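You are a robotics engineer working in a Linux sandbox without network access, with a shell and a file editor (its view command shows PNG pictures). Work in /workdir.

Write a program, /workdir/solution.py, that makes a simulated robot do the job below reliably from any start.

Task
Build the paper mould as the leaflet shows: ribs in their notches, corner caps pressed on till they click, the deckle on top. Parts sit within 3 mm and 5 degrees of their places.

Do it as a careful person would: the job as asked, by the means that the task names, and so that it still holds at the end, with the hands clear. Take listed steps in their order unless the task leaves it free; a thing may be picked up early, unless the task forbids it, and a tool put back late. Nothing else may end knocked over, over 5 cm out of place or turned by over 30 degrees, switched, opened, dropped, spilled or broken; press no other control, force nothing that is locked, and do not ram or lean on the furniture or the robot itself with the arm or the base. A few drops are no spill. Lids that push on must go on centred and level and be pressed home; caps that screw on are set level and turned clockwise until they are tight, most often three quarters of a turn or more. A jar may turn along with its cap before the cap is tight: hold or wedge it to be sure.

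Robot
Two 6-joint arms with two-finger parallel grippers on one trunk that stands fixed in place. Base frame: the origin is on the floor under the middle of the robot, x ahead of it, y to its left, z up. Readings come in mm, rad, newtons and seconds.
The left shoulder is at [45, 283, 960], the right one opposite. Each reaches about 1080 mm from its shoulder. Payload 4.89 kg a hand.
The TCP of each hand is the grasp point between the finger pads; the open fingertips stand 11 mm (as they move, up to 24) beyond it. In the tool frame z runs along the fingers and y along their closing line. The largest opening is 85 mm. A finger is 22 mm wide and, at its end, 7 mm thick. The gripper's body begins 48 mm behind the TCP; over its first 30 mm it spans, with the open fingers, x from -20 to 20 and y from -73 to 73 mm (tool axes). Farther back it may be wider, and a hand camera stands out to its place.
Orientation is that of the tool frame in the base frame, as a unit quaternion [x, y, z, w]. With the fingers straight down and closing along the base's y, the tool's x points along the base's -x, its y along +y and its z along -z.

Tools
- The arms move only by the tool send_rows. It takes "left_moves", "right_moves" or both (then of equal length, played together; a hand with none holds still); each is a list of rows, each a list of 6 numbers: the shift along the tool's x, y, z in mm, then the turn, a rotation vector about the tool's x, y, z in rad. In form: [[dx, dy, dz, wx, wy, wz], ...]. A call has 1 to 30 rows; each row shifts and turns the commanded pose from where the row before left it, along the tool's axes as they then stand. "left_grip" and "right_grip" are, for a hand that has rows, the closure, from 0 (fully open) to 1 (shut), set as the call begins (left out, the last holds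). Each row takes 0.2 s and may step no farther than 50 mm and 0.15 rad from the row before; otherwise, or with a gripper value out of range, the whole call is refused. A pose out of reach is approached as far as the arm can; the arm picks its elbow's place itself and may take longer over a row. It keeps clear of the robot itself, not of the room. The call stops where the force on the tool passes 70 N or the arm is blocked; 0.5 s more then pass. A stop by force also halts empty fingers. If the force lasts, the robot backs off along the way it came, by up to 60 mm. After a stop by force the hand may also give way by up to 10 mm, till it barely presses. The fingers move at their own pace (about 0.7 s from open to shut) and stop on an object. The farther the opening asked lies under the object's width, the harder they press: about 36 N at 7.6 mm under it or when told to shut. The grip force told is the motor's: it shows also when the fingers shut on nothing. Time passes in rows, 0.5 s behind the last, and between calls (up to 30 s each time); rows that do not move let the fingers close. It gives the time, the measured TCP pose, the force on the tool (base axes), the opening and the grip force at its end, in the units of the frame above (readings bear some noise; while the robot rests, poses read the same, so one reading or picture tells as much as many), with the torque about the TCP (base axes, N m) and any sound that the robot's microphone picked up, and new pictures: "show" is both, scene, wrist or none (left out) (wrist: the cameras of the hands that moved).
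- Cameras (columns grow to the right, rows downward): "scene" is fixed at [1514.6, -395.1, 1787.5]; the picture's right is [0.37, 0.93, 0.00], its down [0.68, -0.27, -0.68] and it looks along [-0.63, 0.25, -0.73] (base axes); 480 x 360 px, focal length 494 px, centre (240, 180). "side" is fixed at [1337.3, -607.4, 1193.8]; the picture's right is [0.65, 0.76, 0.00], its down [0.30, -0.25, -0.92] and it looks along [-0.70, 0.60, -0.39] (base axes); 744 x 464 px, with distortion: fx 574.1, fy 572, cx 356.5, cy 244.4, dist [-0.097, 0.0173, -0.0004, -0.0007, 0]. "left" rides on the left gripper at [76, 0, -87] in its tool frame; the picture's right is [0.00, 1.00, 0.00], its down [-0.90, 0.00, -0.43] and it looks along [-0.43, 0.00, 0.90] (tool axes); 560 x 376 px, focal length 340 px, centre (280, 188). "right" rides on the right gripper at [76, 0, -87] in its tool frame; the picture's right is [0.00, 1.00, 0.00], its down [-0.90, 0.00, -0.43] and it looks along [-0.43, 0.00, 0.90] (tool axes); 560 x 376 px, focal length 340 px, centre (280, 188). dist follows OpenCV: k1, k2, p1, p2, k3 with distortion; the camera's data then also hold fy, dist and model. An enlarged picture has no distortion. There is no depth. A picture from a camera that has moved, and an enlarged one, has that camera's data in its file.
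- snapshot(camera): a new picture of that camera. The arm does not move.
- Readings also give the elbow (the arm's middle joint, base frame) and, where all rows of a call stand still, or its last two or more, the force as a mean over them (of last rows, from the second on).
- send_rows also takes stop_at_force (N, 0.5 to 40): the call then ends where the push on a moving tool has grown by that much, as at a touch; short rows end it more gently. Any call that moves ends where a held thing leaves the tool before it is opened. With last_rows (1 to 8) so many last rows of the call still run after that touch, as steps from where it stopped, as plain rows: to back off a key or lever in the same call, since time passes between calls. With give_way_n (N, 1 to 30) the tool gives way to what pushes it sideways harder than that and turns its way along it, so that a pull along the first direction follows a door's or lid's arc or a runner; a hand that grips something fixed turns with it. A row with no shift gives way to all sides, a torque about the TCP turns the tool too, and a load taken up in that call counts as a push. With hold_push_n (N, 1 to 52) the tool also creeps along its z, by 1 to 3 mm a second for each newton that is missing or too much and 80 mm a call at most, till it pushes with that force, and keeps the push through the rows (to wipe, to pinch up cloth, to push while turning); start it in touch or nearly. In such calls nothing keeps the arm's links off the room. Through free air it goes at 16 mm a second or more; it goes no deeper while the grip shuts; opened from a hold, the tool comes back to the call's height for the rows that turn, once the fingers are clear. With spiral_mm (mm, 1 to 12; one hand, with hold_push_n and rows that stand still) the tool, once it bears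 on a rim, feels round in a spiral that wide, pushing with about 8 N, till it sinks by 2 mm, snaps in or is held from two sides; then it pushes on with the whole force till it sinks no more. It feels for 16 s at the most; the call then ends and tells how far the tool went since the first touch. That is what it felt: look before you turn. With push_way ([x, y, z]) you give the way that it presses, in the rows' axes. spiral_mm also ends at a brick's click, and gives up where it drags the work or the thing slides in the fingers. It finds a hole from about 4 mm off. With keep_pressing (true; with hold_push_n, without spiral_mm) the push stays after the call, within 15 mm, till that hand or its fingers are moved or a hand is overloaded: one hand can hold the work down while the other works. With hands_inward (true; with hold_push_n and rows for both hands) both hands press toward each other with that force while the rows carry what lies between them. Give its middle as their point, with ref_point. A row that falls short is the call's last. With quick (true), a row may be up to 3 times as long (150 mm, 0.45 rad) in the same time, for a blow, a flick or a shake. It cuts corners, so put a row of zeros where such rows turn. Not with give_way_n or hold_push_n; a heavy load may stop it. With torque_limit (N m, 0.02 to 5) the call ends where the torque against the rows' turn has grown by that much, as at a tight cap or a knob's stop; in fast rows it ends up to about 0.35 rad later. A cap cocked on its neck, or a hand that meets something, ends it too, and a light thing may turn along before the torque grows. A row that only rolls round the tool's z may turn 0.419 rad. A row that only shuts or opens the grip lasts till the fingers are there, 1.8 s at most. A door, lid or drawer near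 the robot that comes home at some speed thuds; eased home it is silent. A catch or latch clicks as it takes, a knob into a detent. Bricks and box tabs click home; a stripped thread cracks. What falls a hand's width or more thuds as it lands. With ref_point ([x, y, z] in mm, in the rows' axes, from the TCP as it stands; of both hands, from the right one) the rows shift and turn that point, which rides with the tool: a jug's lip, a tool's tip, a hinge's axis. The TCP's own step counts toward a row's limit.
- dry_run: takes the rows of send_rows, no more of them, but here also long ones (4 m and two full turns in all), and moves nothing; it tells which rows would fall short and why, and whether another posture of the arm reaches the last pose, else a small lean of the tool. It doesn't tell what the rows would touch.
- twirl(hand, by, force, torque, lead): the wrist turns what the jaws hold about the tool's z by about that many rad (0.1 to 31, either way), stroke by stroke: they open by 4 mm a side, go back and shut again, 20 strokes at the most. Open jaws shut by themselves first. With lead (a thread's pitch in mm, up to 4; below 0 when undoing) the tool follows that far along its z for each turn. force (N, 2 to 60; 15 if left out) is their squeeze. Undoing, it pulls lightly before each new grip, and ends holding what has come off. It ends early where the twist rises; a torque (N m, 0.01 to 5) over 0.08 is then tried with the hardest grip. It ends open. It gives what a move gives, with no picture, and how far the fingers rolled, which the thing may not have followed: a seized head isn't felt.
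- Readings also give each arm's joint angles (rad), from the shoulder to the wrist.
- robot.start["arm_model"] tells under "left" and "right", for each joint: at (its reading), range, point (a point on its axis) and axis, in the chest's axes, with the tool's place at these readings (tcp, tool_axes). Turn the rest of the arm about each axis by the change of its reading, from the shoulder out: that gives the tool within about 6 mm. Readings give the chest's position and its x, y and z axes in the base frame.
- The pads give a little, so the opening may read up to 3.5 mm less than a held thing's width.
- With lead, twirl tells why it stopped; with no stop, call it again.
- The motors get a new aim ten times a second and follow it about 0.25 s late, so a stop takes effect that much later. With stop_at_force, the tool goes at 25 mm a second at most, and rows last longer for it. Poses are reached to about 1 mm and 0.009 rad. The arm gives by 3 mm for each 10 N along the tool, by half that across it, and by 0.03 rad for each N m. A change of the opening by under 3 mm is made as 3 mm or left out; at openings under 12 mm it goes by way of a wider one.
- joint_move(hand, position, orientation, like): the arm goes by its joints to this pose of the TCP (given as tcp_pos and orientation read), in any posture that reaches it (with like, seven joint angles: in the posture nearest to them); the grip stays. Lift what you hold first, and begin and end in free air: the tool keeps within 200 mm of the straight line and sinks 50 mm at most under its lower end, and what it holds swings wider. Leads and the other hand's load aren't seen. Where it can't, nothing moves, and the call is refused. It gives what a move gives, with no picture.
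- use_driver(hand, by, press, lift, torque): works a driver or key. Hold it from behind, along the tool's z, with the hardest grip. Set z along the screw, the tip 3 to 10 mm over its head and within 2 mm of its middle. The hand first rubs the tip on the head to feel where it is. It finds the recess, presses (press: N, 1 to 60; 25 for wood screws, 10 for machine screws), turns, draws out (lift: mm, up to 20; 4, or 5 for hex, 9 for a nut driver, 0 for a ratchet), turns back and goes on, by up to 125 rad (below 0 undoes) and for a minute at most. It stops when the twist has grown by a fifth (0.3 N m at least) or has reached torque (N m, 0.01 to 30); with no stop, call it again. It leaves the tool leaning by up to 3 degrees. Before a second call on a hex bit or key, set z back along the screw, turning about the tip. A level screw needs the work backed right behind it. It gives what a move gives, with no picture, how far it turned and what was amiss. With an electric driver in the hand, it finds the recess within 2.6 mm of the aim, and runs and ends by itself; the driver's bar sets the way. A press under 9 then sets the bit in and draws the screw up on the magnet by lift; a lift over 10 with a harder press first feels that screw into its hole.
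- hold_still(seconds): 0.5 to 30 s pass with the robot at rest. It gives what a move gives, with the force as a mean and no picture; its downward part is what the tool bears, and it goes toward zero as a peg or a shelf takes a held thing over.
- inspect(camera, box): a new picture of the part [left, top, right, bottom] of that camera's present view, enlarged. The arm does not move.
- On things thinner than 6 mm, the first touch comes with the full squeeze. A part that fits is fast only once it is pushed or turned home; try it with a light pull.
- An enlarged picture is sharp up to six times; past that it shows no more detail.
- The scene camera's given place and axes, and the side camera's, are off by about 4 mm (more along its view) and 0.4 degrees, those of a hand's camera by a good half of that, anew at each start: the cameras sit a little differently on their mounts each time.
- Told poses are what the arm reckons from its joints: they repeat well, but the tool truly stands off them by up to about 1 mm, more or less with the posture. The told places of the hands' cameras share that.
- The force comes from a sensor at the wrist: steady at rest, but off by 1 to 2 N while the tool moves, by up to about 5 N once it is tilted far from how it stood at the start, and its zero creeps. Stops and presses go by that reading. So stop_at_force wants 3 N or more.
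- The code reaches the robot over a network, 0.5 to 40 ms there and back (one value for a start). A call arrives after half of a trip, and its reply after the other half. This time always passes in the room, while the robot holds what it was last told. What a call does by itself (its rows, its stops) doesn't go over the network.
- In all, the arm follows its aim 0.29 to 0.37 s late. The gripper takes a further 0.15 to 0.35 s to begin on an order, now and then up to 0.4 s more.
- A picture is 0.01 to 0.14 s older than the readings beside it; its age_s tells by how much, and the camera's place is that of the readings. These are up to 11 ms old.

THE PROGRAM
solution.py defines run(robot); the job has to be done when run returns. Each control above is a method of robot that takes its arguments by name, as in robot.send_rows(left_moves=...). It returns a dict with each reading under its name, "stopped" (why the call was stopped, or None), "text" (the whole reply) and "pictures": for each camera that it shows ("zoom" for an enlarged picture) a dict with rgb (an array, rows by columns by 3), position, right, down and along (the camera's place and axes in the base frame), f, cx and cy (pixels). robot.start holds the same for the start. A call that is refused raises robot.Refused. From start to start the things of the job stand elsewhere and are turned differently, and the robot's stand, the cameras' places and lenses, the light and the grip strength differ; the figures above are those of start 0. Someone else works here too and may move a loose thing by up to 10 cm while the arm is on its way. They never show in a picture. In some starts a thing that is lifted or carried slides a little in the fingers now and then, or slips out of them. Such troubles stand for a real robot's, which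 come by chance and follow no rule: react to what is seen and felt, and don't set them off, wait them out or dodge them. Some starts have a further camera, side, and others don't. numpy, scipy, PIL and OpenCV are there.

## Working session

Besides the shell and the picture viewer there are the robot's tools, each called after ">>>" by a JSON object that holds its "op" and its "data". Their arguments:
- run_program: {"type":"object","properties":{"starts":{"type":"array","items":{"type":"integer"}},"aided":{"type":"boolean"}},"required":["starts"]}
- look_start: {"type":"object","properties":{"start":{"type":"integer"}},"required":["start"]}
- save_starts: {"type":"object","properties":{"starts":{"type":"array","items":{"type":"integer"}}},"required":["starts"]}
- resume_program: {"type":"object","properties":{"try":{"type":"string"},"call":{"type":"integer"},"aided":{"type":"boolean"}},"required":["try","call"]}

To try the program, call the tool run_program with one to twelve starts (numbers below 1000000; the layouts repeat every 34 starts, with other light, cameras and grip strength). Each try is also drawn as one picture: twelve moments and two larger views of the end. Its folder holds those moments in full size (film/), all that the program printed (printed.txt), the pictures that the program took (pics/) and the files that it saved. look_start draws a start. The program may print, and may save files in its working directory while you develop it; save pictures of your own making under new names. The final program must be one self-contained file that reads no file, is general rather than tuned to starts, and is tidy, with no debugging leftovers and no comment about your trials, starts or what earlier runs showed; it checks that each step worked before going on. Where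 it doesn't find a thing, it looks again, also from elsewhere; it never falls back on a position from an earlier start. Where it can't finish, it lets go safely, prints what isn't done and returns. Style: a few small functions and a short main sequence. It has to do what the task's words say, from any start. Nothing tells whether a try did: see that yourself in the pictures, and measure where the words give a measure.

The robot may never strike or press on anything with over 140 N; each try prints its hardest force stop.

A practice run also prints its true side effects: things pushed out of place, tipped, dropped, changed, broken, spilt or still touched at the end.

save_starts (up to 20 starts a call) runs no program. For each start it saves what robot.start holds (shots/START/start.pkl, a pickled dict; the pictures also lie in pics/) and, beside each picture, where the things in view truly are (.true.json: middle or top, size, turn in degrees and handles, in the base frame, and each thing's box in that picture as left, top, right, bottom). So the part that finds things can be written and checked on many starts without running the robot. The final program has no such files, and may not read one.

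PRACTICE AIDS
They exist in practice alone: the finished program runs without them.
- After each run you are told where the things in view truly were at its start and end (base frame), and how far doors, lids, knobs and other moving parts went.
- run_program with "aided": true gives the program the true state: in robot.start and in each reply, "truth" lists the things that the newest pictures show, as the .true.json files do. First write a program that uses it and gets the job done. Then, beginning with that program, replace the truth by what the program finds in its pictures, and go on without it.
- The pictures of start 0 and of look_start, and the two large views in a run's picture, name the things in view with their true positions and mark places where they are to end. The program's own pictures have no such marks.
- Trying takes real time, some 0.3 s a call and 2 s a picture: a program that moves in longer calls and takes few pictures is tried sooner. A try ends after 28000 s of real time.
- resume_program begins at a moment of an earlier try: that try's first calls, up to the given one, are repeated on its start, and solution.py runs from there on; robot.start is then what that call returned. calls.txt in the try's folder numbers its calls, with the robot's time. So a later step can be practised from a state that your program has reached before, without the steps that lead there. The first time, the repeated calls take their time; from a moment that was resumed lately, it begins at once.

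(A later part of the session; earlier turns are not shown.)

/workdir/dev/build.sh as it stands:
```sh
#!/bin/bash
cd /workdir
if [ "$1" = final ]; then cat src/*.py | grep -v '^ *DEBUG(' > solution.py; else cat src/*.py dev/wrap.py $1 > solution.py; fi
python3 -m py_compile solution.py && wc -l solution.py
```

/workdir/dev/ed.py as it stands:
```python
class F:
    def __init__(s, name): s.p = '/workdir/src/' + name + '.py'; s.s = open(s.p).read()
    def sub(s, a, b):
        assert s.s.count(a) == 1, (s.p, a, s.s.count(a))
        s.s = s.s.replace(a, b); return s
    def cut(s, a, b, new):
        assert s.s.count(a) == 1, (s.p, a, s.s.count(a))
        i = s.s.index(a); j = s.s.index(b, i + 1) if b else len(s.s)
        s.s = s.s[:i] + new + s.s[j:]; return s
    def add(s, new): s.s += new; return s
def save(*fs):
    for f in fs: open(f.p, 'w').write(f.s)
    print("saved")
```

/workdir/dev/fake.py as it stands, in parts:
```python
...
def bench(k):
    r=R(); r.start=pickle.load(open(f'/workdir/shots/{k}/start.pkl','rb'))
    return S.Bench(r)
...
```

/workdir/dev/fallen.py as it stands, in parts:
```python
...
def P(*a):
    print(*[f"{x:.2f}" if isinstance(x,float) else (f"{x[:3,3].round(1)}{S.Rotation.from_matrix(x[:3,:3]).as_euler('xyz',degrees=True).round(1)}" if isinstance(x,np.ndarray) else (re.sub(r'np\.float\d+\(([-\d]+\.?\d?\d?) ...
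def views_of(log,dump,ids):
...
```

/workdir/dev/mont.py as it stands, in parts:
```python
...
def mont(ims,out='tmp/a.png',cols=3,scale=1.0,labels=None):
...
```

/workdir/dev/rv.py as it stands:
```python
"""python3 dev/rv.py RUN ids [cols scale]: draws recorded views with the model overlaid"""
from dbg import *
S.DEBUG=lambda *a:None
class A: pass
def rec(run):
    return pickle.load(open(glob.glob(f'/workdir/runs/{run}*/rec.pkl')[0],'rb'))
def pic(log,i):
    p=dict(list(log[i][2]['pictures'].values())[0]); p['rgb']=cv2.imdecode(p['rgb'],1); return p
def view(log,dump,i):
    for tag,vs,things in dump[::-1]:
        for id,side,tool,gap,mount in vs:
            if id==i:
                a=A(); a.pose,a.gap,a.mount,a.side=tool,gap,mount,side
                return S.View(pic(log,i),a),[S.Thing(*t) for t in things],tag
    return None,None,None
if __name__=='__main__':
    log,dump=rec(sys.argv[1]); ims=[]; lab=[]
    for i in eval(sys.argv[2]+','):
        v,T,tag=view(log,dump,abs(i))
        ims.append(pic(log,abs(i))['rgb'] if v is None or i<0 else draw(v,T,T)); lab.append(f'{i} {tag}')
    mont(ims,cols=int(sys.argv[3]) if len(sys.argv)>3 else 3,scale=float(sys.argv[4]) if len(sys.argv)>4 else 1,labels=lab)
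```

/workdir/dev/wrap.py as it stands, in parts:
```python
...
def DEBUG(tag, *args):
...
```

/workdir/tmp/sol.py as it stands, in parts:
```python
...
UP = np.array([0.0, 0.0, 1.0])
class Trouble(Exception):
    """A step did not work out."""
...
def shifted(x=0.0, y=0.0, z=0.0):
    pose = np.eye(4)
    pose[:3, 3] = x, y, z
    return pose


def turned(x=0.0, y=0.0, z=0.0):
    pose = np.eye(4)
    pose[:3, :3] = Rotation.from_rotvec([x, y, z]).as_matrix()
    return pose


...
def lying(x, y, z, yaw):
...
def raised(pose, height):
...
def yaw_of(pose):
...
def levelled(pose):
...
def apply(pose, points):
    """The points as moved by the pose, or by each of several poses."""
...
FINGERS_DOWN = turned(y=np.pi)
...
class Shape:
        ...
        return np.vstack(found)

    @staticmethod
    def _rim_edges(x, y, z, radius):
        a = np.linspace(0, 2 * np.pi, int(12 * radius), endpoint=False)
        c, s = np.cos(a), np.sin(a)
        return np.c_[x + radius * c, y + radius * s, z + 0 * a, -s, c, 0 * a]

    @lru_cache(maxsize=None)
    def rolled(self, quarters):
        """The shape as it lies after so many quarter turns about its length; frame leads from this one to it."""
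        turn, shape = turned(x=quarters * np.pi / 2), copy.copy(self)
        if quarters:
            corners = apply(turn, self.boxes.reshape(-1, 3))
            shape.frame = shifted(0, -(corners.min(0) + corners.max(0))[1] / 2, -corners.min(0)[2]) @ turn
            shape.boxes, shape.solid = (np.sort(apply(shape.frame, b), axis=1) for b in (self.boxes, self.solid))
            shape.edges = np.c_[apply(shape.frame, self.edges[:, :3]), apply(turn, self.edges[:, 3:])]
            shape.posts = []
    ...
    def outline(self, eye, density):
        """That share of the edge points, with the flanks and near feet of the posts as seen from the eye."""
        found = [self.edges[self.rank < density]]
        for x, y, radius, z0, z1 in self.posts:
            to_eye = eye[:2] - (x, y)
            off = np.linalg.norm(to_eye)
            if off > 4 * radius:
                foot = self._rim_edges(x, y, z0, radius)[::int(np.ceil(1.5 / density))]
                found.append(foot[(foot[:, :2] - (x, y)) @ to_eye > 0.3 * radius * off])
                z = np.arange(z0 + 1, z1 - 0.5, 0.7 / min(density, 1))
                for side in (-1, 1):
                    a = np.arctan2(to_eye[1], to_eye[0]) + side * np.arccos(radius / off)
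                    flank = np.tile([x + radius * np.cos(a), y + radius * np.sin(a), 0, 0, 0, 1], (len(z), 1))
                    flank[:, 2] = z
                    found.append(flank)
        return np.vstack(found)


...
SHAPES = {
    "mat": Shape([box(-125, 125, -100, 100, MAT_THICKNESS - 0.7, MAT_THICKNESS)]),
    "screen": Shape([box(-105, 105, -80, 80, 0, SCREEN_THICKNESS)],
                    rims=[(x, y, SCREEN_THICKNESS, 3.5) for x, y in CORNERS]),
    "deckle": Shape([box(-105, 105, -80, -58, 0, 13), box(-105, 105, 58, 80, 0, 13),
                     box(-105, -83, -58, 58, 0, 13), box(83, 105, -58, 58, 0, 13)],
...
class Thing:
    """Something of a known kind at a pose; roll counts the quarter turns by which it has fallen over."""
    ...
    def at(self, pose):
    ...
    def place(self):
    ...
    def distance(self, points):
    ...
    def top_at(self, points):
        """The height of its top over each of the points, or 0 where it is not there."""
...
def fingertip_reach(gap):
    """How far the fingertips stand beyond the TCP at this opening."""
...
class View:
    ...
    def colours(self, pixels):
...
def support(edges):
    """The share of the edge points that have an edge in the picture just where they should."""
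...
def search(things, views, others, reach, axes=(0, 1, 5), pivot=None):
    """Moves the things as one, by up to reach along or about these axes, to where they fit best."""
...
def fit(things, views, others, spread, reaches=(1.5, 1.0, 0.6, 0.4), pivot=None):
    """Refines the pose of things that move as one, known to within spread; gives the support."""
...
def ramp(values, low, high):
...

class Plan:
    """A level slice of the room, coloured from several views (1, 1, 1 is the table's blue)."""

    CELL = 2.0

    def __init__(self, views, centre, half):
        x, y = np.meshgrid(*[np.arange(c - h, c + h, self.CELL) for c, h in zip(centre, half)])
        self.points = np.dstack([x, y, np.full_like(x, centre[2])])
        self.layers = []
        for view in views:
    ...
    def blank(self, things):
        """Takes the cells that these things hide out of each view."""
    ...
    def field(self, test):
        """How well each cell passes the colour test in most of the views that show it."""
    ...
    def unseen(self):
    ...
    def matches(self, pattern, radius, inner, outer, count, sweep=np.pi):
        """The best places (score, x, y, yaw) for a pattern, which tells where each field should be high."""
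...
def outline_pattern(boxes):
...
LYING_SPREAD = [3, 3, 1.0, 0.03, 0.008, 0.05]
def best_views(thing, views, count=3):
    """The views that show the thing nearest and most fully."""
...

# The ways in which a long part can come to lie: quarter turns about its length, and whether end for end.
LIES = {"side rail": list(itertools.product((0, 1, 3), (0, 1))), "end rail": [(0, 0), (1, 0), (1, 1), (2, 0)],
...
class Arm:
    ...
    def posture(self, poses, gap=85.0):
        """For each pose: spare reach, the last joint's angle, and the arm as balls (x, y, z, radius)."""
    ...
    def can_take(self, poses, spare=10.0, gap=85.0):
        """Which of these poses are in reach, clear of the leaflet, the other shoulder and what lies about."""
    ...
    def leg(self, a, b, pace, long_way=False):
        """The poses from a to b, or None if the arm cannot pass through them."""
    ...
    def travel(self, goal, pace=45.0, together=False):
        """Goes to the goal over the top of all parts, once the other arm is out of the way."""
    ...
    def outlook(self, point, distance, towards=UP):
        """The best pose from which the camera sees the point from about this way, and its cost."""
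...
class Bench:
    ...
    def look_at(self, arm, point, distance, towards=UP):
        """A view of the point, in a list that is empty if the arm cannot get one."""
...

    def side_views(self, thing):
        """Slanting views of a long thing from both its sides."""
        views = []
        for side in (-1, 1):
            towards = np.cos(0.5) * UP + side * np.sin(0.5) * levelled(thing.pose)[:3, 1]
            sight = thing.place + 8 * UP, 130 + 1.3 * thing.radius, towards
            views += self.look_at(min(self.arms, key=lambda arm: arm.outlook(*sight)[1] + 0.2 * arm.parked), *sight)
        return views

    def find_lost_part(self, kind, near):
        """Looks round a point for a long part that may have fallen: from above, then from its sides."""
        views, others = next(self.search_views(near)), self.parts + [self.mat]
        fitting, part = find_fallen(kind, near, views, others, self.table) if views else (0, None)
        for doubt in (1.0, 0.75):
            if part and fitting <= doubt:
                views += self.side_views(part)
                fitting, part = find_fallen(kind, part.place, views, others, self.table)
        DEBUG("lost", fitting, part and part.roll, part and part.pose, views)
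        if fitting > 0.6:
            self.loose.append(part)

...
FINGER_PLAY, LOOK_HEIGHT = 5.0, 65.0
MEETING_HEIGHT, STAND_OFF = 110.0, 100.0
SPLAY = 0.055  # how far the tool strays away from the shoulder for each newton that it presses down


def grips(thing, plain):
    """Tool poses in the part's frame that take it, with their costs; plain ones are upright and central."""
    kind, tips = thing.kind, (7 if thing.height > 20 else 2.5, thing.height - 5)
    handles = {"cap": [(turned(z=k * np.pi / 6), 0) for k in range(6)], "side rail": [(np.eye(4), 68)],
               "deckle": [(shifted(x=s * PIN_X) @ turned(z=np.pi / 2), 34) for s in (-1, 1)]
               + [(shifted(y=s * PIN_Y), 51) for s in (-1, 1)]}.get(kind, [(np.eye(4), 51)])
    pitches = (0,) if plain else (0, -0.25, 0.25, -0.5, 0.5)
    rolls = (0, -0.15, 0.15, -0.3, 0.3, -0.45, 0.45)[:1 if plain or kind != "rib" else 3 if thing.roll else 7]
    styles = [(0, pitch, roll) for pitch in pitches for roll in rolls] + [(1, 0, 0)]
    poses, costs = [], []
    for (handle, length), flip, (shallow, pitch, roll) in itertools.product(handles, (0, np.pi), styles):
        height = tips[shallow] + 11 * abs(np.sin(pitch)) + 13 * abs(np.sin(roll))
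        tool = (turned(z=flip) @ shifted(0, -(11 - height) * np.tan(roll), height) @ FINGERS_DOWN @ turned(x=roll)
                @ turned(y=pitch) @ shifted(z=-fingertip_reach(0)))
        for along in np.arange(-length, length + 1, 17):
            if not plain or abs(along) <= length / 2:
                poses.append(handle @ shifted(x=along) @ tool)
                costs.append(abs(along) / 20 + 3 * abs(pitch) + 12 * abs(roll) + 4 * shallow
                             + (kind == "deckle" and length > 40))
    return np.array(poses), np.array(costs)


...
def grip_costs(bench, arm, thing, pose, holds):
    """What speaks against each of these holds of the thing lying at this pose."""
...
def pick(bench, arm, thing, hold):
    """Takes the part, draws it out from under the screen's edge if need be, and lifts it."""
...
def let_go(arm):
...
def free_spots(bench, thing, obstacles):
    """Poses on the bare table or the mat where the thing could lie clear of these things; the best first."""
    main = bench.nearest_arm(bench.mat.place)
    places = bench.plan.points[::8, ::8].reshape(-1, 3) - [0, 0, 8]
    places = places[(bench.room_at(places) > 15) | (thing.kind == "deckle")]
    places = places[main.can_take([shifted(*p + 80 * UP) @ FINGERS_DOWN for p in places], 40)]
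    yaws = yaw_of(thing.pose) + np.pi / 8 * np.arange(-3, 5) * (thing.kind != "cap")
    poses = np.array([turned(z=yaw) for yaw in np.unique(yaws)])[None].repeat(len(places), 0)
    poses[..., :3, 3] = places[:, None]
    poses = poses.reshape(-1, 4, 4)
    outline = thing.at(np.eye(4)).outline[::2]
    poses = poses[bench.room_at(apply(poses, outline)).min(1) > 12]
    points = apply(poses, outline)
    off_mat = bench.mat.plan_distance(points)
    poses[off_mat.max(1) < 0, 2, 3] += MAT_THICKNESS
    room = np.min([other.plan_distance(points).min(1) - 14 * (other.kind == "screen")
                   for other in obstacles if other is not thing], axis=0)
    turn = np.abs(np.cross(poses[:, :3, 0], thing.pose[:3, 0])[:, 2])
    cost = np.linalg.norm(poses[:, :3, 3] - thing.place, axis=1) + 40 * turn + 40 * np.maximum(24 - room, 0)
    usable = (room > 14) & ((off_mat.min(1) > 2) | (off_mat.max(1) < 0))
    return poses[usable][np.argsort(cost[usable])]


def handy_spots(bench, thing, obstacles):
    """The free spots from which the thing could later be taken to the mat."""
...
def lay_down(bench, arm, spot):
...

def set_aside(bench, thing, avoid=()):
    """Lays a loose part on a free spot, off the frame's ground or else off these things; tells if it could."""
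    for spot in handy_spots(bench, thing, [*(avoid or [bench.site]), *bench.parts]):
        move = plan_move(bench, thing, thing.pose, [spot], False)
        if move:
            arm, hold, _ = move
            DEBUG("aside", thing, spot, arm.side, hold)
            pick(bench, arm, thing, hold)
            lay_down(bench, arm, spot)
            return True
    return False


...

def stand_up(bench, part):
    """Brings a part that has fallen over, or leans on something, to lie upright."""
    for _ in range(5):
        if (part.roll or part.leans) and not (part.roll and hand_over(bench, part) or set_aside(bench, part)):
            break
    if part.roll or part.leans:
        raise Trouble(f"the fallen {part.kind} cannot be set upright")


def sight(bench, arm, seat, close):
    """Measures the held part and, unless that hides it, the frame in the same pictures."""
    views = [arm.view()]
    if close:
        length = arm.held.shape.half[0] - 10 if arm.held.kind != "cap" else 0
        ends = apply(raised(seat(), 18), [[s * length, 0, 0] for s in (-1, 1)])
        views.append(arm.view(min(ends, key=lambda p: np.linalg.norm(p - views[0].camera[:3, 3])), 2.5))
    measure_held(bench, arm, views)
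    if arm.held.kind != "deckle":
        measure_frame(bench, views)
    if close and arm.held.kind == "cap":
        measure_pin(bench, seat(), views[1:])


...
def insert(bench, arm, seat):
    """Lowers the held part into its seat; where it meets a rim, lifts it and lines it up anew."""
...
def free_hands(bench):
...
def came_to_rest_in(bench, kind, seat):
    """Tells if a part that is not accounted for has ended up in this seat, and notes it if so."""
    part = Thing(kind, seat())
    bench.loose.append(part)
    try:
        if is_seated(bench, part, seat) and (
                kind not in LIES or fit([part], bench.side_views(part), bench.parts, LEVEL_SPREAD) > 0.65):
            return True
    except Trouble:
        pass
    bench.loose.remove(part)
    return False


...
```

View /workdir/tmp/a.png

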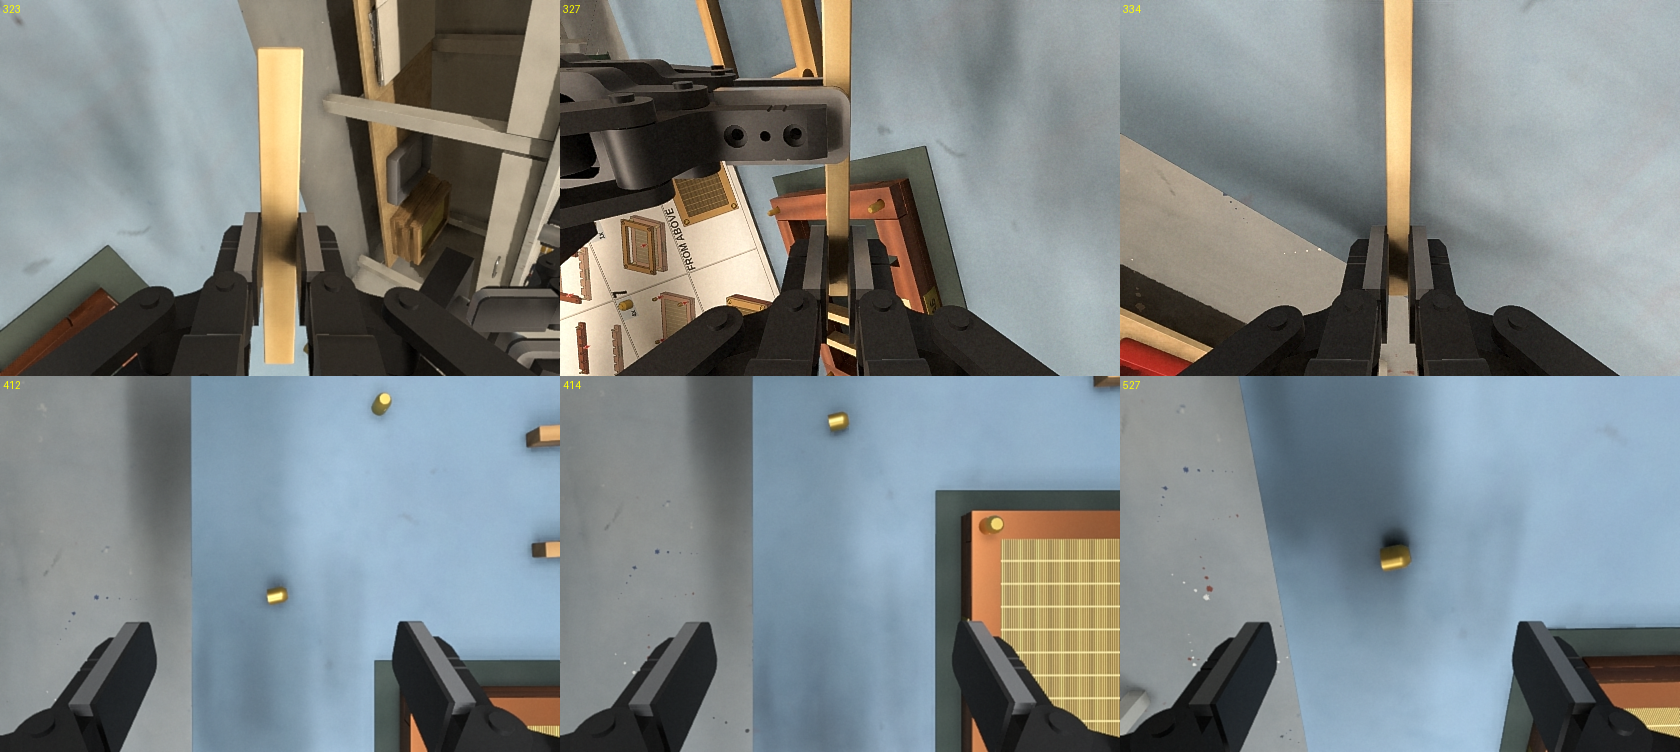

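```bash
cd /workdir/dev; python3 - <<'EOF'
from ed import *
a=F('a_geom')
a.cut('''    @lru_cache(maxsize=None)
    def rolled(''','''        for x, y, radius, z0, z1 in self.posts:''','''    def _placed(self, edges):
        return np.c_[apply(self.frame, edges[:, :3]), edges[:, 3:] @ self.frame[:3, :3].T]

    @lru_cache(maxsize=None)
    def rolled(self, quarters):
        """The shape as it lies after so many quarter turns about x; its frame leads from this one to it."""
        turn, shape = turned(x=quarters * np.pi / 2), copy.copy(self)
        if quarters:
            corners = apply(turn, (self.boxes if len(self.boxes) else self.solid).reshape(-1, 3))
            shape.frame = shifted(0, -(corners.min(0) + corners.max(0))[1] / 2, -corners.min(0)[2]) @ turn
            shape.boxes, shape.solid = (np.sort(apply(shape.frame, b), axis=1) for b in (self.boxes, self.solid))
            shape.edges = shape._placed(self.edges)
        return shape

    def outline(self, eye, density):
        """That share of the edge points, with the flanks and near feet of the posts as seen from the eye."""
        found, eye = [np.zeros((0, 6))], apply(np.linalg.inv(self.frame), eye)
''')
a.sub('''                    found.append(flank)
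        return np.vstack(found)''','''                    found.append(flank)
        return np.vstack([self.edges[self.rank < density], self._placed(np.vstack(found))])''')
g=F('b_gfind')
g.sub('''class Plan:
''','''def is_brass(colours):
    return ramp((colours[..., 1] - colours[..., 2]) / (colours[..., 1] + colours[..., 2] + 0.05), 0.36, 0.46)


class Plan:
''')
g.cut('# The ways in which a long part can come to lie',None,'''# The ways in which a part can come to lie: quarter turns about x, and half turns about the upright.
LIES = {"side rail": list(itertools.product((0, 1, 3), (0, 1))), "end rail": [(0, 0), (1, 0), (1, 1), (2, 0)],
        "rib": [(0, 0), (1, 0)], "deckle": [(0, 0)], "cap": [(0, 0)] + [(3, k / 6) for k in range(12)]}
LEANING_SPREAD = [5, 5, 4, 0.15, 0.08, 0.05]


def resting_pose(thing, others, table):
    """How the thing would come to rest if it were let down on to the table and the other things."""
    level = levelled(thing.pose)
    under = np.vstack([np.mgrid[x0 + 2:x1 - 1:3, y0 + 2:y1 - 1:3, z:z + 1].reshape(3, -1).T
                       for (x0, y0, z), (x1, y1, _) in thing.shape.solid])
    floor = np.maximum(np.max([other.top_at(apply(level, under)) for other in others], axis=0), table) - under[:, 2]
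    slopes = np.array(list(itertools.product(np.linspace(-0.6, 0.6, 121) if thing.kind != "cap" else [0],
                                             np.linspace(-0.3, 0.3, 31) if thing.kind == "deckle" else [0])))
    heights = (floor - slopes @ under[:, :2].T).max(1) + 0.01 * np.abs(slopes).sum(1)
    pitch, roll = np.arctan(slopes[heights.argmin()])
    return shifted(z=heights.min() - level[2, 3]) @ level @ turned(x=roll, y=-pitch)


def recognise_fallen(kind, x, y, yaw, views, others, table):
    """Fits a part near this place in all the ways it can lie; gives the support and the part for each."""
    for roll, turn in LIES[kind]:
        thing = Thing(kind, lying(x, y, table, yaw + turn * np.pi), roll)
        chosen = best_views(thing, views, 4)
        for reach in (9.0 if kind != "cap" else 5.0, 3.0):
            thing.pose = resting_pose(thing, others, table)
            search([thing], chosen, others, reach)
        if thing.place[2] < table + 3.5 or kind == "cap":
            yield fit([thing], chosen, others, LYING_SPREAD[:5] + [3 / thing.radius], (2.5, 2, 1.5, 1, 0.6)), thing
            continue
        for twist in (0,) if kind == "deckle" else (0, -0.4, 0.4):
            leaning = thing.at(thing.pose @ shifted(z=thing.height / 2) @ turned(x=twist) @ shifted(z=-thing.height / 2))
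            search([leaning], chosen, others, 6.0, (1, 2, 4))
            fit([leaning], chosen, others, LEANING_SPREAD, (3, 2.5, 2))
            yield fit([leaning], chosen, others, LEANING_SPREAD, (2, 1.5, 1, 0.6)), leaning


def find_fallen(kind, near, views, others, table):
    """The likeliest part of this kind round a point, however it lies and on whatever, with its support."""
    places, shape, small = [], SHAPES[kind].rolled(int(kind == "rib")), kind == "cap"
    for height in (6, 18, 32):
        plan = Plan(views, (*near[:2], table + height), (280, 280))
        plan.blank([other for other in others if other.kind == kind or other.kind != "mat" and not small])
        warm = plan.field(is_brass if small else is_part)
        places += plan.matches(outline_pattern(shape.solid), np.linalg.norm(shape.half),
                               warm + np.float32(0.35 * plan.unseen()), 1 - warm, 2, 0 if small else np.pi)
    places = sorted((place for place in places if place[0] > 0.4), reverse=True)[:4]
    trials = [trial for _, x, y, yaw in places for trial in recognise_fallen(kind, x, y, yaw, views, others, table)]
    DEBUG("fallen", [place[0] for place in places], " ".join(f"{t[1].roll}:{t[0]:.2f}" for t in sorted(trials, key=lambda t: -t[0])[:14]))
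    return max(trials, key=lambda trial: trial[0], default=(0, None))
''')
d=F('d_bench')
d.cut('    def side_views(','    def find_lost_part(','''    def side_views(self, thing):
        """Slanting views of a thing from both its sides, with enlarged ones of a cap."""
        views = []
        for side in (-1, 1):
            towards = np.cos(0.5) * UP + side * np.sin(0.5) * levelled(thing.pose)[:3, 1]
            sight = thing.place + 8 * UP, 215 + thing.radius / 2, towards
            arm = min(self.arms, key=lambda arm: arm.outlook(*sight)[1] + 0.2 * arm.parked)
            for view in self.look_at(arm, *sight):
                views += [view, arm.view(sight[0], 3.0)] if thing.kind == "cap" else [view]
        return views

''')
d.sub('Looks round a point for a long part that may have fallen','Looks round a point for a part that may have fallen')
e=F('e_handle')
e.sub('''    handles = {"cap": [(turned(z=k * np.pi / 6), 0) for k in range(6)], "side rail"''','''    handles = {"cap": [(turned(z=k * np.pi / 6), 0) for k in ([3] if thing.roll else range(6))], "side rail"''')
e.sub('''    yaws = yaw_of(thing.pose) + np.pi / 8 * np.arange(-3, 5) * (thing.kind != "cap")
''','''    yaws = yaw_of(thing.pose) + np.pi / 8 * np.arange(-3, 5) * (2 * bool(thing.roll) if thing.kind == "cap" else 1)
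''')
e.sub('''def set_aside(bench, thing, avoid=()):
    """Lays a loose part on a free spot, off the frame's ground or else off these things; tells if it could."""
    for spot in handy_spots(bench, thing, [*(avoid or [bench.site]), *bench.parts]):
''','''def set_aside(bench, thing, avoid=(), suits=lambda spot: True):
    """Lays a loose part on a free spot that suits, off the frame's ground or else these things; tells if it could."""
    for spot in filter(suits, handy_spots(bench, thing, [*(avoid or [bench.site]), *bench.parts])):
''')
e.cut('def stand_up(','def sight(','''def tipping_arms(bench, cap, pose):
    """The arms that can take a cap lying at this pose aslant, and swing it upright."""
    tools = np.array([pose @ SLANT_HOLD, pose @ ALMOST_UPRIGHT @ np.linalg.inv(cap.shape.frame) @ SLANT_HOLD])
    able = []
    for arm in bench.arms:
        balls = arm.posture(tools, cap.width + 2 * FINGER_PLAY)[2]
        clear = all((part.distance(balls[..., :3]) > balls[..., 3]).all() for part in bench.parts if part is not cap)
        if clear and arm.can_take(tools, 15).all() and arm.leg(*raised(tools, LOOK_HEIGHT), 30.0):
            able.append(arm)
    return sorted(able, key=lambda arm: arm.parked)


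def tip_up(bench, cap):
    """Stands a fallen cap up, if need be after laying it down the right way round for that; tells if it could."""
    arms = tipping_arms(bench, cap, cap.settled)
    if not arms:
        return set_aside(bench, cap, suits=partial(tipping_arms, bench, cap))
    arm, spot = arms[0], cap.settled
    DEBUG("tip up", cap, arm.side)
    pick(bench, arm, cap, SLANT_HOLD)
    arm.grip, cap.roll = np.linalg.inv(cap.shape.frame) @ arm.grip, 0
    lay_down(bench, arm, spot @ ALMOST_UPRIGHT)
    return True


def stand_up(bench, part):
    """Brings a part that has fallen over, or leans on something, to lie upright."""
    turn = tip_up if part.kind == "cap" else hand_over
    for _ in range(5):
        if (part.roll or part.leans) and not (part.roll and turn(bench, part) or set_aside(bench, part)):
            break
    if part.roll or part.leans:
        raise Trouble(f"the fallen {part.kind} cannot be set upright")


''')
e.sub('MEETING_HEIGHT, STAND_OFF = 110.0, 100.0\n','''MEETING_HEIGHT, STAND_OFF = 110.0, 100.0
SLANT_HOLD = (shifted(0, 3.5, 2) @ turned(x=-0.96) @ shifted(y=-11) @ turned(z=np.pi / 2) @ FINGERS_DOWN
              @ shifted(z=-fingertip_reach(0)))
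ALMOST_UPRIGHT = turned(x=-0.2)
''')
m=F('f_main')
m.sub('kind not in LIES or fit([part]','kind in ("screen", "cap") or fit([part]')
save(a,g,d,e,m)
EOF
cat > p8.py <<'EOF'


# probe: drops caps on the table and on the loose screen, then recovers them
def build(bench, steps):
    dice = np.random.default_rng(int(abs(bench.robot.start["left_tcp_pos"][0]) * 10))
    for n in range(4):
        try:
            cap = [p for p in bench.loose if p.kind == "cap" and p.place[2] < bench.table + 5][0]
            screen = bench.loose_screen
            for _ in range(300):
                if n % 2: spot = levelled(screen.pose) @ shifted(dice.uniform(-85, 85), dice.uniform(-60, 60), 25)
                else: spot = shifted(*cap.place + [dice.uniform(-20, 20), dice.uniform(-10, 30), 22])
                spot = lying(*spot[:3, 3], dice.uniform(-3.2, 3.2)) @ turned(y=dice.choice([-1.0, 1.0]) * (n < 3)) @ turned(z=dice.choice([0, np.pi]))
                hold = shifted(z=26.5) @ FINGERS_DOWN
                ways = [(arm, k) for arm in bench.arms for k in range(12) if arm.can_take([spot @ hold, raised(spot @ hold, 60)], 20).all()
                        and np.isfinite(grip_costs(bench, arm, cap, cap.pose, (turned(z=k * np.pi / 6) @ hold)[None]))[0]]
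                if ways: break
            arm, k = ways[0]
            pick(bench, arm, cap, turned(z=k * np.pi / 6) @ hold)
            arm.travel(spot @ hold, 30.0)
            arm.grip = hold
            DEBUG("DROP", n, spot)
            let_go(arm)
            bench.loose.remove(cap)
            count = len(bench.loose)
            bench.find_lost_part("cap", cap.place + [15, -20, 0])
            if len(bench.loose) > count:
                stand_up(bench, bench.loose[-1])
                if bench.loose[-1].place[2] > bench.table + 5: set_aside(bench, bench.loose[-1])
                DEBUG("RESULT", bench.loose[-1])
                bench.loose.insert(len(bench.loose), bench.loose.pop())
        except Trouble as trouble:
            DEBUG("TROUBLE", trouble)
            free_hands(bench)
EOF
cd /workdir; dev/build.sh dev/p8.py && cat > tmp/br.py <<'EOF'
import sys; sys.path.insert(0,'/workdir/dev')
from fallen import *
log,dump=rec('024_start131')
import fallen
fallen.CAL=[l for l in open('/workdir/runs/024_start131/log.txt') if ' calibration ' in l][0]
vs=views_of(log,dump,[412,414,416,418])
S.DEBUG=P
things=[S.Thing(*t) for t in [d for d in dump if max(v[0] for v in d[1])<=410][-1][2]]
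things=[t for t in things if not(t.kind=='cap' and abs(t.place[0]-465)<10)]+[S.Thing('mat',S.shifted(600,-80,739.5))]
s,cap=S.find_fallen('cap',np.array([465,-197,800.]),vs,things,739.5)
P(s,cap and cap.roll,cap and cap.pose)
ims=[]
for v in vs[:3]:
    c=v.rgb/v.arm.table_blue
    r=(c[...,1]-c[...,2])/(c[...,1]+c[...,2]+0.05)
    ims+= [np.uint8(v.rgb), S.cv2.applyColorMap(np.uint8(np.clip(r/0.8,0,1)*255),S.cv2.COLORMAP_JET)[...,::-1]]
mont(ims,cols=2,scale=1)
EOF
python3 tmp/br.py | cut -c1-250
```

```text
saved
2017 solution.py
fallen [] 
0 None None
```

View /workdir/tmp/a.png

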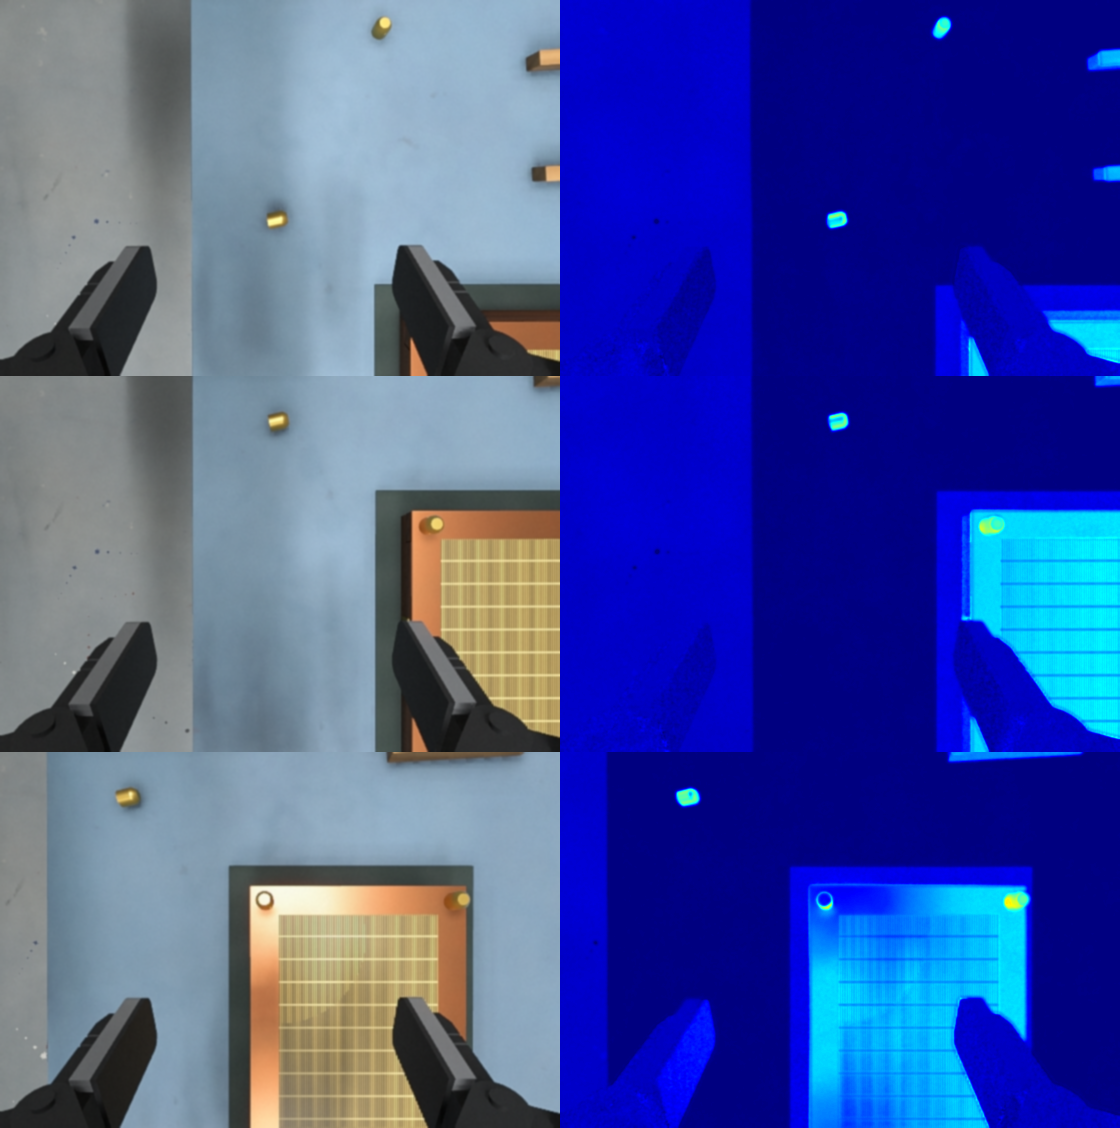

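```bash
cd /workdir/dev; python3 - <<'EOF'
from ed import *
g=F('b_gfind')
g.cut('def is_brass(colours):','class Plan:','''def is_brass_spot(colours):
    """Cells of a plan that are yellower than what lies round them."""
    yellow = np.uint8(255 * ramp((colours[..., 1] - colours[..., 2]) / (colours[..., 1] + colours[..., 2] + 0.05), 0, 1))
    return ramp(yellow / 255 - cv2.medianBlur(yellow, 15) / 255, 0.03, 0.1)


''')
g.sub('is_brass if small','is_brass_spot if small')
save(g)
EOF
cd /workdir; dev/build.sh dev/p8.py && python3 tmp/br.py | cut -c1-250
```

```text
saved
2019 solution.py
fallen [0.94, 0.77, 0.71, 0.70] 3:0.80 3:0.80 3:0.76 3:0.72 3:0.71 3:0.62 3:0.56 3:0.55 3:0.55 3:0.54 3:0.54 3:0.54 3:0.54 3:0.54
0.80 3 [ 421.3 -261.2  739.5][ 0.1 -0.   7.9]
```

>>> {"op": "run_program", "data": {"starts": [2,7,13,22], "aided": true}}

```text
start 2: the program ran to its end; ended at 338 s after 213 calls; force stops 0; side effects: none; picture: runs/025_start2/film.png
truly, at the start (base frame, mm): labelled side rail middle [701.0, -79.0, 759.0], turned -158.0 degrees; plain side rail middle [721.0, -181.0, 757.0], turned 169.0 degrees; end rail middle [619.0, 38.0, 753.0], turned -124.0 degrees; end rail middle [397.0, -73.0, 751.0], turned -10.0 degrees; mould rib middle [889.0, -114.0, 747.0], turned 3.0 degrees; mould rib middle [848.0, -131.0, 747.0], turned 0.0 degrees; mould rib middle [1029.0, -114.0, 747.0], turned 1.0 degrees; mould rib middle [950.0, -124.0, 747.0], turned -6.0 degrees; wire screen middle [380.0, 123.0, 757.0], turned -8.0 degrees; deckle frame middle [928.0, 101.0, 746.0], turned -165.0 degrees; corner cap middle [565.0, -157.0, 748.0], turned 177.0 degrees; corner cap middle [298.0, -133.0, 748.0], turned 88.0 degrees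; corner cap middle [446.0, -192.0, 748.0], turned -87.0 degrees; corner cap middle [305.0, 2.0, 748.0], turned -43.0 degrees; mould leaflet middle [594.0, 338.0, 873.0], turned 1.0 degrees
truly, at the end (base frame, mm): labelled side rail middle [701.0, -84.0, 759.0], turned -165.0 degrees; plain side rail middle [721.0, -181.0, 757.0], turned 169.0 degrees; end rail middle [619.0, 38.0, 753.0], turned -124.0 degrees; end rail middle [397.0, -73.0, 751.0], turned -10.0 degrees; mould rib middle [889.0, -114.0, 747.0], turned 3.0 degrees; mould rib middle [848.0, -131.0, 747.0], turned 0.0 degrees; mould rib middle [1029.0, -114.0, 747.0], turned 1.0 degrees; mould rib middle [950.0, -124.0, 747.0], turned -6.0 degrees; wire screen middle [380.0, 123.0, 757.0], turned -8.0 degrees; deckle frame middle [928.0, 101.0, 746.0], turned -165.0 degrees; corner cap middle [557.0, -108.0, 748.0], turned -111.0 degrees; corner cap middle [318.0, 260.0, 748.0], turned 115.0 degrees; corner cap middle [465.0, -226.0, 748.0], turned 41.0 degrees; corner cap middle [322.0, 104.0, 765.0], turned -56.0 degrees; mould leaflet middle [594.0, 338.0, 873.0], turned 1.0 degrees
Not done: labelled side rail, plain side rail, end rail 1, end rail 2, rib 1, rib 2, rib 3, rib 4, screen, cap 1, cap 2, cap 3, cap 4, deckle

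start 7: the program ran to its end; ended at 366 s after 231 calls; force stops 0; side effects: none; picture: runs/025_start7/film.png
truly, at the start (base frame, mm): labelled side rail middle [721.0, 69.0, 759.0], turned 90.0 degrees; plain side rail middle [695.0, -91.0, 757.0], turned -179.0 degrees; end rail middle [492.0, -69.0, 751.0], turned 19.0 degrees; end rail middle [378.0, -48.0, 751.0], turned -20.0 degrees; mould rib middle [692.0, -158.0, 747.0], turned -90.0 degrees; mould rib middle [959.0, -68.0, 747.0], turned -180.0 degrees; mould rib middle [922.0, -76.0, 747.0], turned -9.0 degrees; mould rib middle [815.0, -20.0, 747.0], turned -60.0 degrees; wire screen middle [398.0, 158.0, 757.0], turned -5.0 degrees; deckle frame middle [918.0, 137.0, 746.0], turned -166.0 degrees; corner cap middle [374.0, -166.0, 748.0], turned 94.0 degrees; corner cap middle [429.0, -166.0, 748.0], turned 172.0 degrees; corner cap middle [668.0, 109.0, 750.0], turned 175.0 degrees; corner cap middle [310.0, -147.0, 748.0], turned 96.0 degrees; mould leaflet middle [613.0, 394.0, 873.0], turned -2.0 degrees
truly, at the end (base frame, mm): labelled side rail middle [721.0, 69.0, 759.0], turned 90.0 degrees; plain side rail middle [694.0, -91.0, 757.0], turned -179.0 degrees; end rail middle [492.0, -69.0, 751.0], turned 19.0 degrees; end rail middle [378.0, -48.0, 751.0], turned -20.0 degrees; mould rib middle [692.0, -158.0, 747.0], turned -90.0 degrees; mould rib middle [959.0, -68.0, 747.0], turned -180.0 degrees; mould rib middle [922.0, -76.0, 747.0], turned -9.0 degrees; mould rib middle [815.0, -20.0, 747.0], turned -60.0 degrees; wire screen middle [398.0, 158.0, 757.0], turned -5.0 degrees; deckle frame middle [918.0, 137.0, 746.0], turned -166.0 degrees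; corner cap middle [426.0, -148.0, 746.0], turned -117.0 degrees; corner cap middle [365.0, 39.0, 748.0], turned -133.0 degrees; corner cap middle [638.0, -44.0, 746.0], turned 8.0 degrees; corner cap middle [350.0, 294.0, 748.0], turned 31.0 degrees; mould leaflet middle [613.0, 394.0, 873.0], turned -2.0 degrees
Not done: labelled side rail, plain side rail, end rail 1, end rail 2, rib 1, rib 2, rib 3, rib 4, screen, cap 1, cap 2, cap 3, cap 4, deckle

start 13: the program ran to its end; ended at 366 s after 226 calls; force stops 0; side effects: none; picture: runs/025_start13/film.png
truly, at the start (base frame, mm): labelled side rail middle [622.0, -98.0, 759.0], turned 169.0 degrees; plain side rail middle [554.0, -198.0, 757.0], turned 179.0 degrees; end rail middle [502.0, 53.0, 753.0], turned 161.0 degrees; end rail middle [360.0, -140.0, 751.0], turned 78.0 degrees; mould rib middle [867.0, -172.0, 747.0], turned -177.0 degrees; mould rib middle [589.0, 85.0, 749.0], turned 155.0 degrees; mould rib middle [981.0, -138.0, 747.0], turned 45.0 degrees; mould rib middle [783.0, -174.0, 747.0], turned -15.0 degrees; wire screen middle [335.0, 16.0, 757.0], turned 1.0 degrees; deckle frame middle [845.0, 20.0, 746.0], turned 0.0 degrees; corner cap middle [488.0, -240.0, 748.0], turned 164.0 degrees; corner cap middle [488.0, -159.0, 748.0], turned 25.0 degrees; corner cap middle [325.0, -213.0, 748.0], turned -179.0 degrees; corner cap middle [277.0, -206.0, 748.0], turned -155.0 degrees; mould leaflet middle [631.0, 271.0, 873.0], turned -1.0 degrees
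truly, at the end (base frame, mm): labelled side rail middle [622.0, -98.0, 759.0], turned 169.0 degrees; plain side rail middle [554.0, -198.0, 757.0], turned 179.0 degrees; end rail middle [502.0, 53.0, 753.0], turned 161.0 degrees; end rail middle [360.0, -140.0, 751.0], turned 78.0 degrees; mould rib middle [867.0, -172.0, 747.0], turned -177.0 degrees; mould rib middle [589.0, 85.0, 749.0], turned 155.0 degrees; mould rib middle [981.0, -138.0, 747.0], turned 45.0 degrees; mould rib middle [783.0, -174.0, 747.0], turned -15.0 degrees; wire screen middle [335.0, 16.0, 757.0], turned 1.0 degrees; deckle frame middle [845.0, 20.0, 746.0], turned 0.0 degrees; corner cap middle [333.0, 147.0, 748.0], turned 156.0 degrees; corner cap middle [494.0, -142.0, 748.0], turned 160.0 degrees; corner cap middle [368.0, -216.0, 748.0], turned 129.0 degrees; corner cap middle [412.0, -110.0, 748.0], turned -90.0 degrees
Not done: labelled side rail, plain side rail, end rail 1, end rail 2, rib 1, rib 2, rib 3, rib 4, screen, cap 1, cap 2, cap 3, cap 4, deckle

start 22: the program ran to its end; ended at 380 s after 244 calls; force stops 0; side effects: none; picture: runs/025_start22/film.png
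truly, at the start (base frame, mm): labelled side rail middle [650.0, 1.0, 759.0], turned 0.0 degrees; plain side rail middle [681.0, 137.0, 759.0], turned -38.0 degrees; end rail middle [484.0, -53.0, 751.0], turned 3.0 degrees; end rail middle [428.0, -66.0, 751.0], turned -9.0 degrees; mould rib middle [711.0, -117.0, 747.0], turned 32.0 degrees; mould rib middle [1026.0, -66.0, 747.0], turned 134.0 degrees; mould rib middle [852.0, -91.0, 747.0], turned -159.0 degrees; mould rib middle [927.0, -72.0, 747.0], turned 9.0 degrees; wire screen middle [438.0, 137.0, 757.0], turned -4.0 degrees; deckle frame middle [944.0, 132.0, 746.0], turned 154.0 degrees; corner cap middle [530.0, -100.0, 748.0], turned -63.0 degrees; mould leaflet middle [694.0, 372.0, 873.0], turned 2.0 degrees
truly, at the end (base frame, mm): labelled side rail middle [650.0, 1.0, 759.0], turned 0.0 degrees; plain side rail middle [681.0, 137.0, 759.0], turned -38.0 degrees; end rail middle [484.0, -53.0, 751.0], turned 3.0 degrees; end rail middle [428.0, -66.0, 751.0], turned -9.0 degrees; mould rib middle [711.0, -117.0, 747.0], turned 32.0 degrees; mould rib middle [1026.0, -66.0, 747.0], turned 134.0 degrees; mould rib middle [852.0, -91.0, 747.0], turned -159.0 degrees; mould rib middle [927.0, -72.0, 747.0], turned 9.0 degrees; wire screen middle [439.0, 137.0, 757.0], turned -4.0 degrees; deckle frame middle [944.0, 132.0, 746.0], turned 154.0 degrees; corner cap middle [542.0, -140.0, 748.0], turned -3.0 degrees; corner cap middle [509.0, 131.0, 766.0], turned -46.0 degrees; corner cap middle [376.0, -44.0, 746.0], turned -179.0 degrees
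Not done: labelled side rail, plain side rail, end rail 1, end rail 2, rib 1, rib 2, rib 3, rib 4, screen, cap 1, cap 2, cap 3, cap 4, deckle
```

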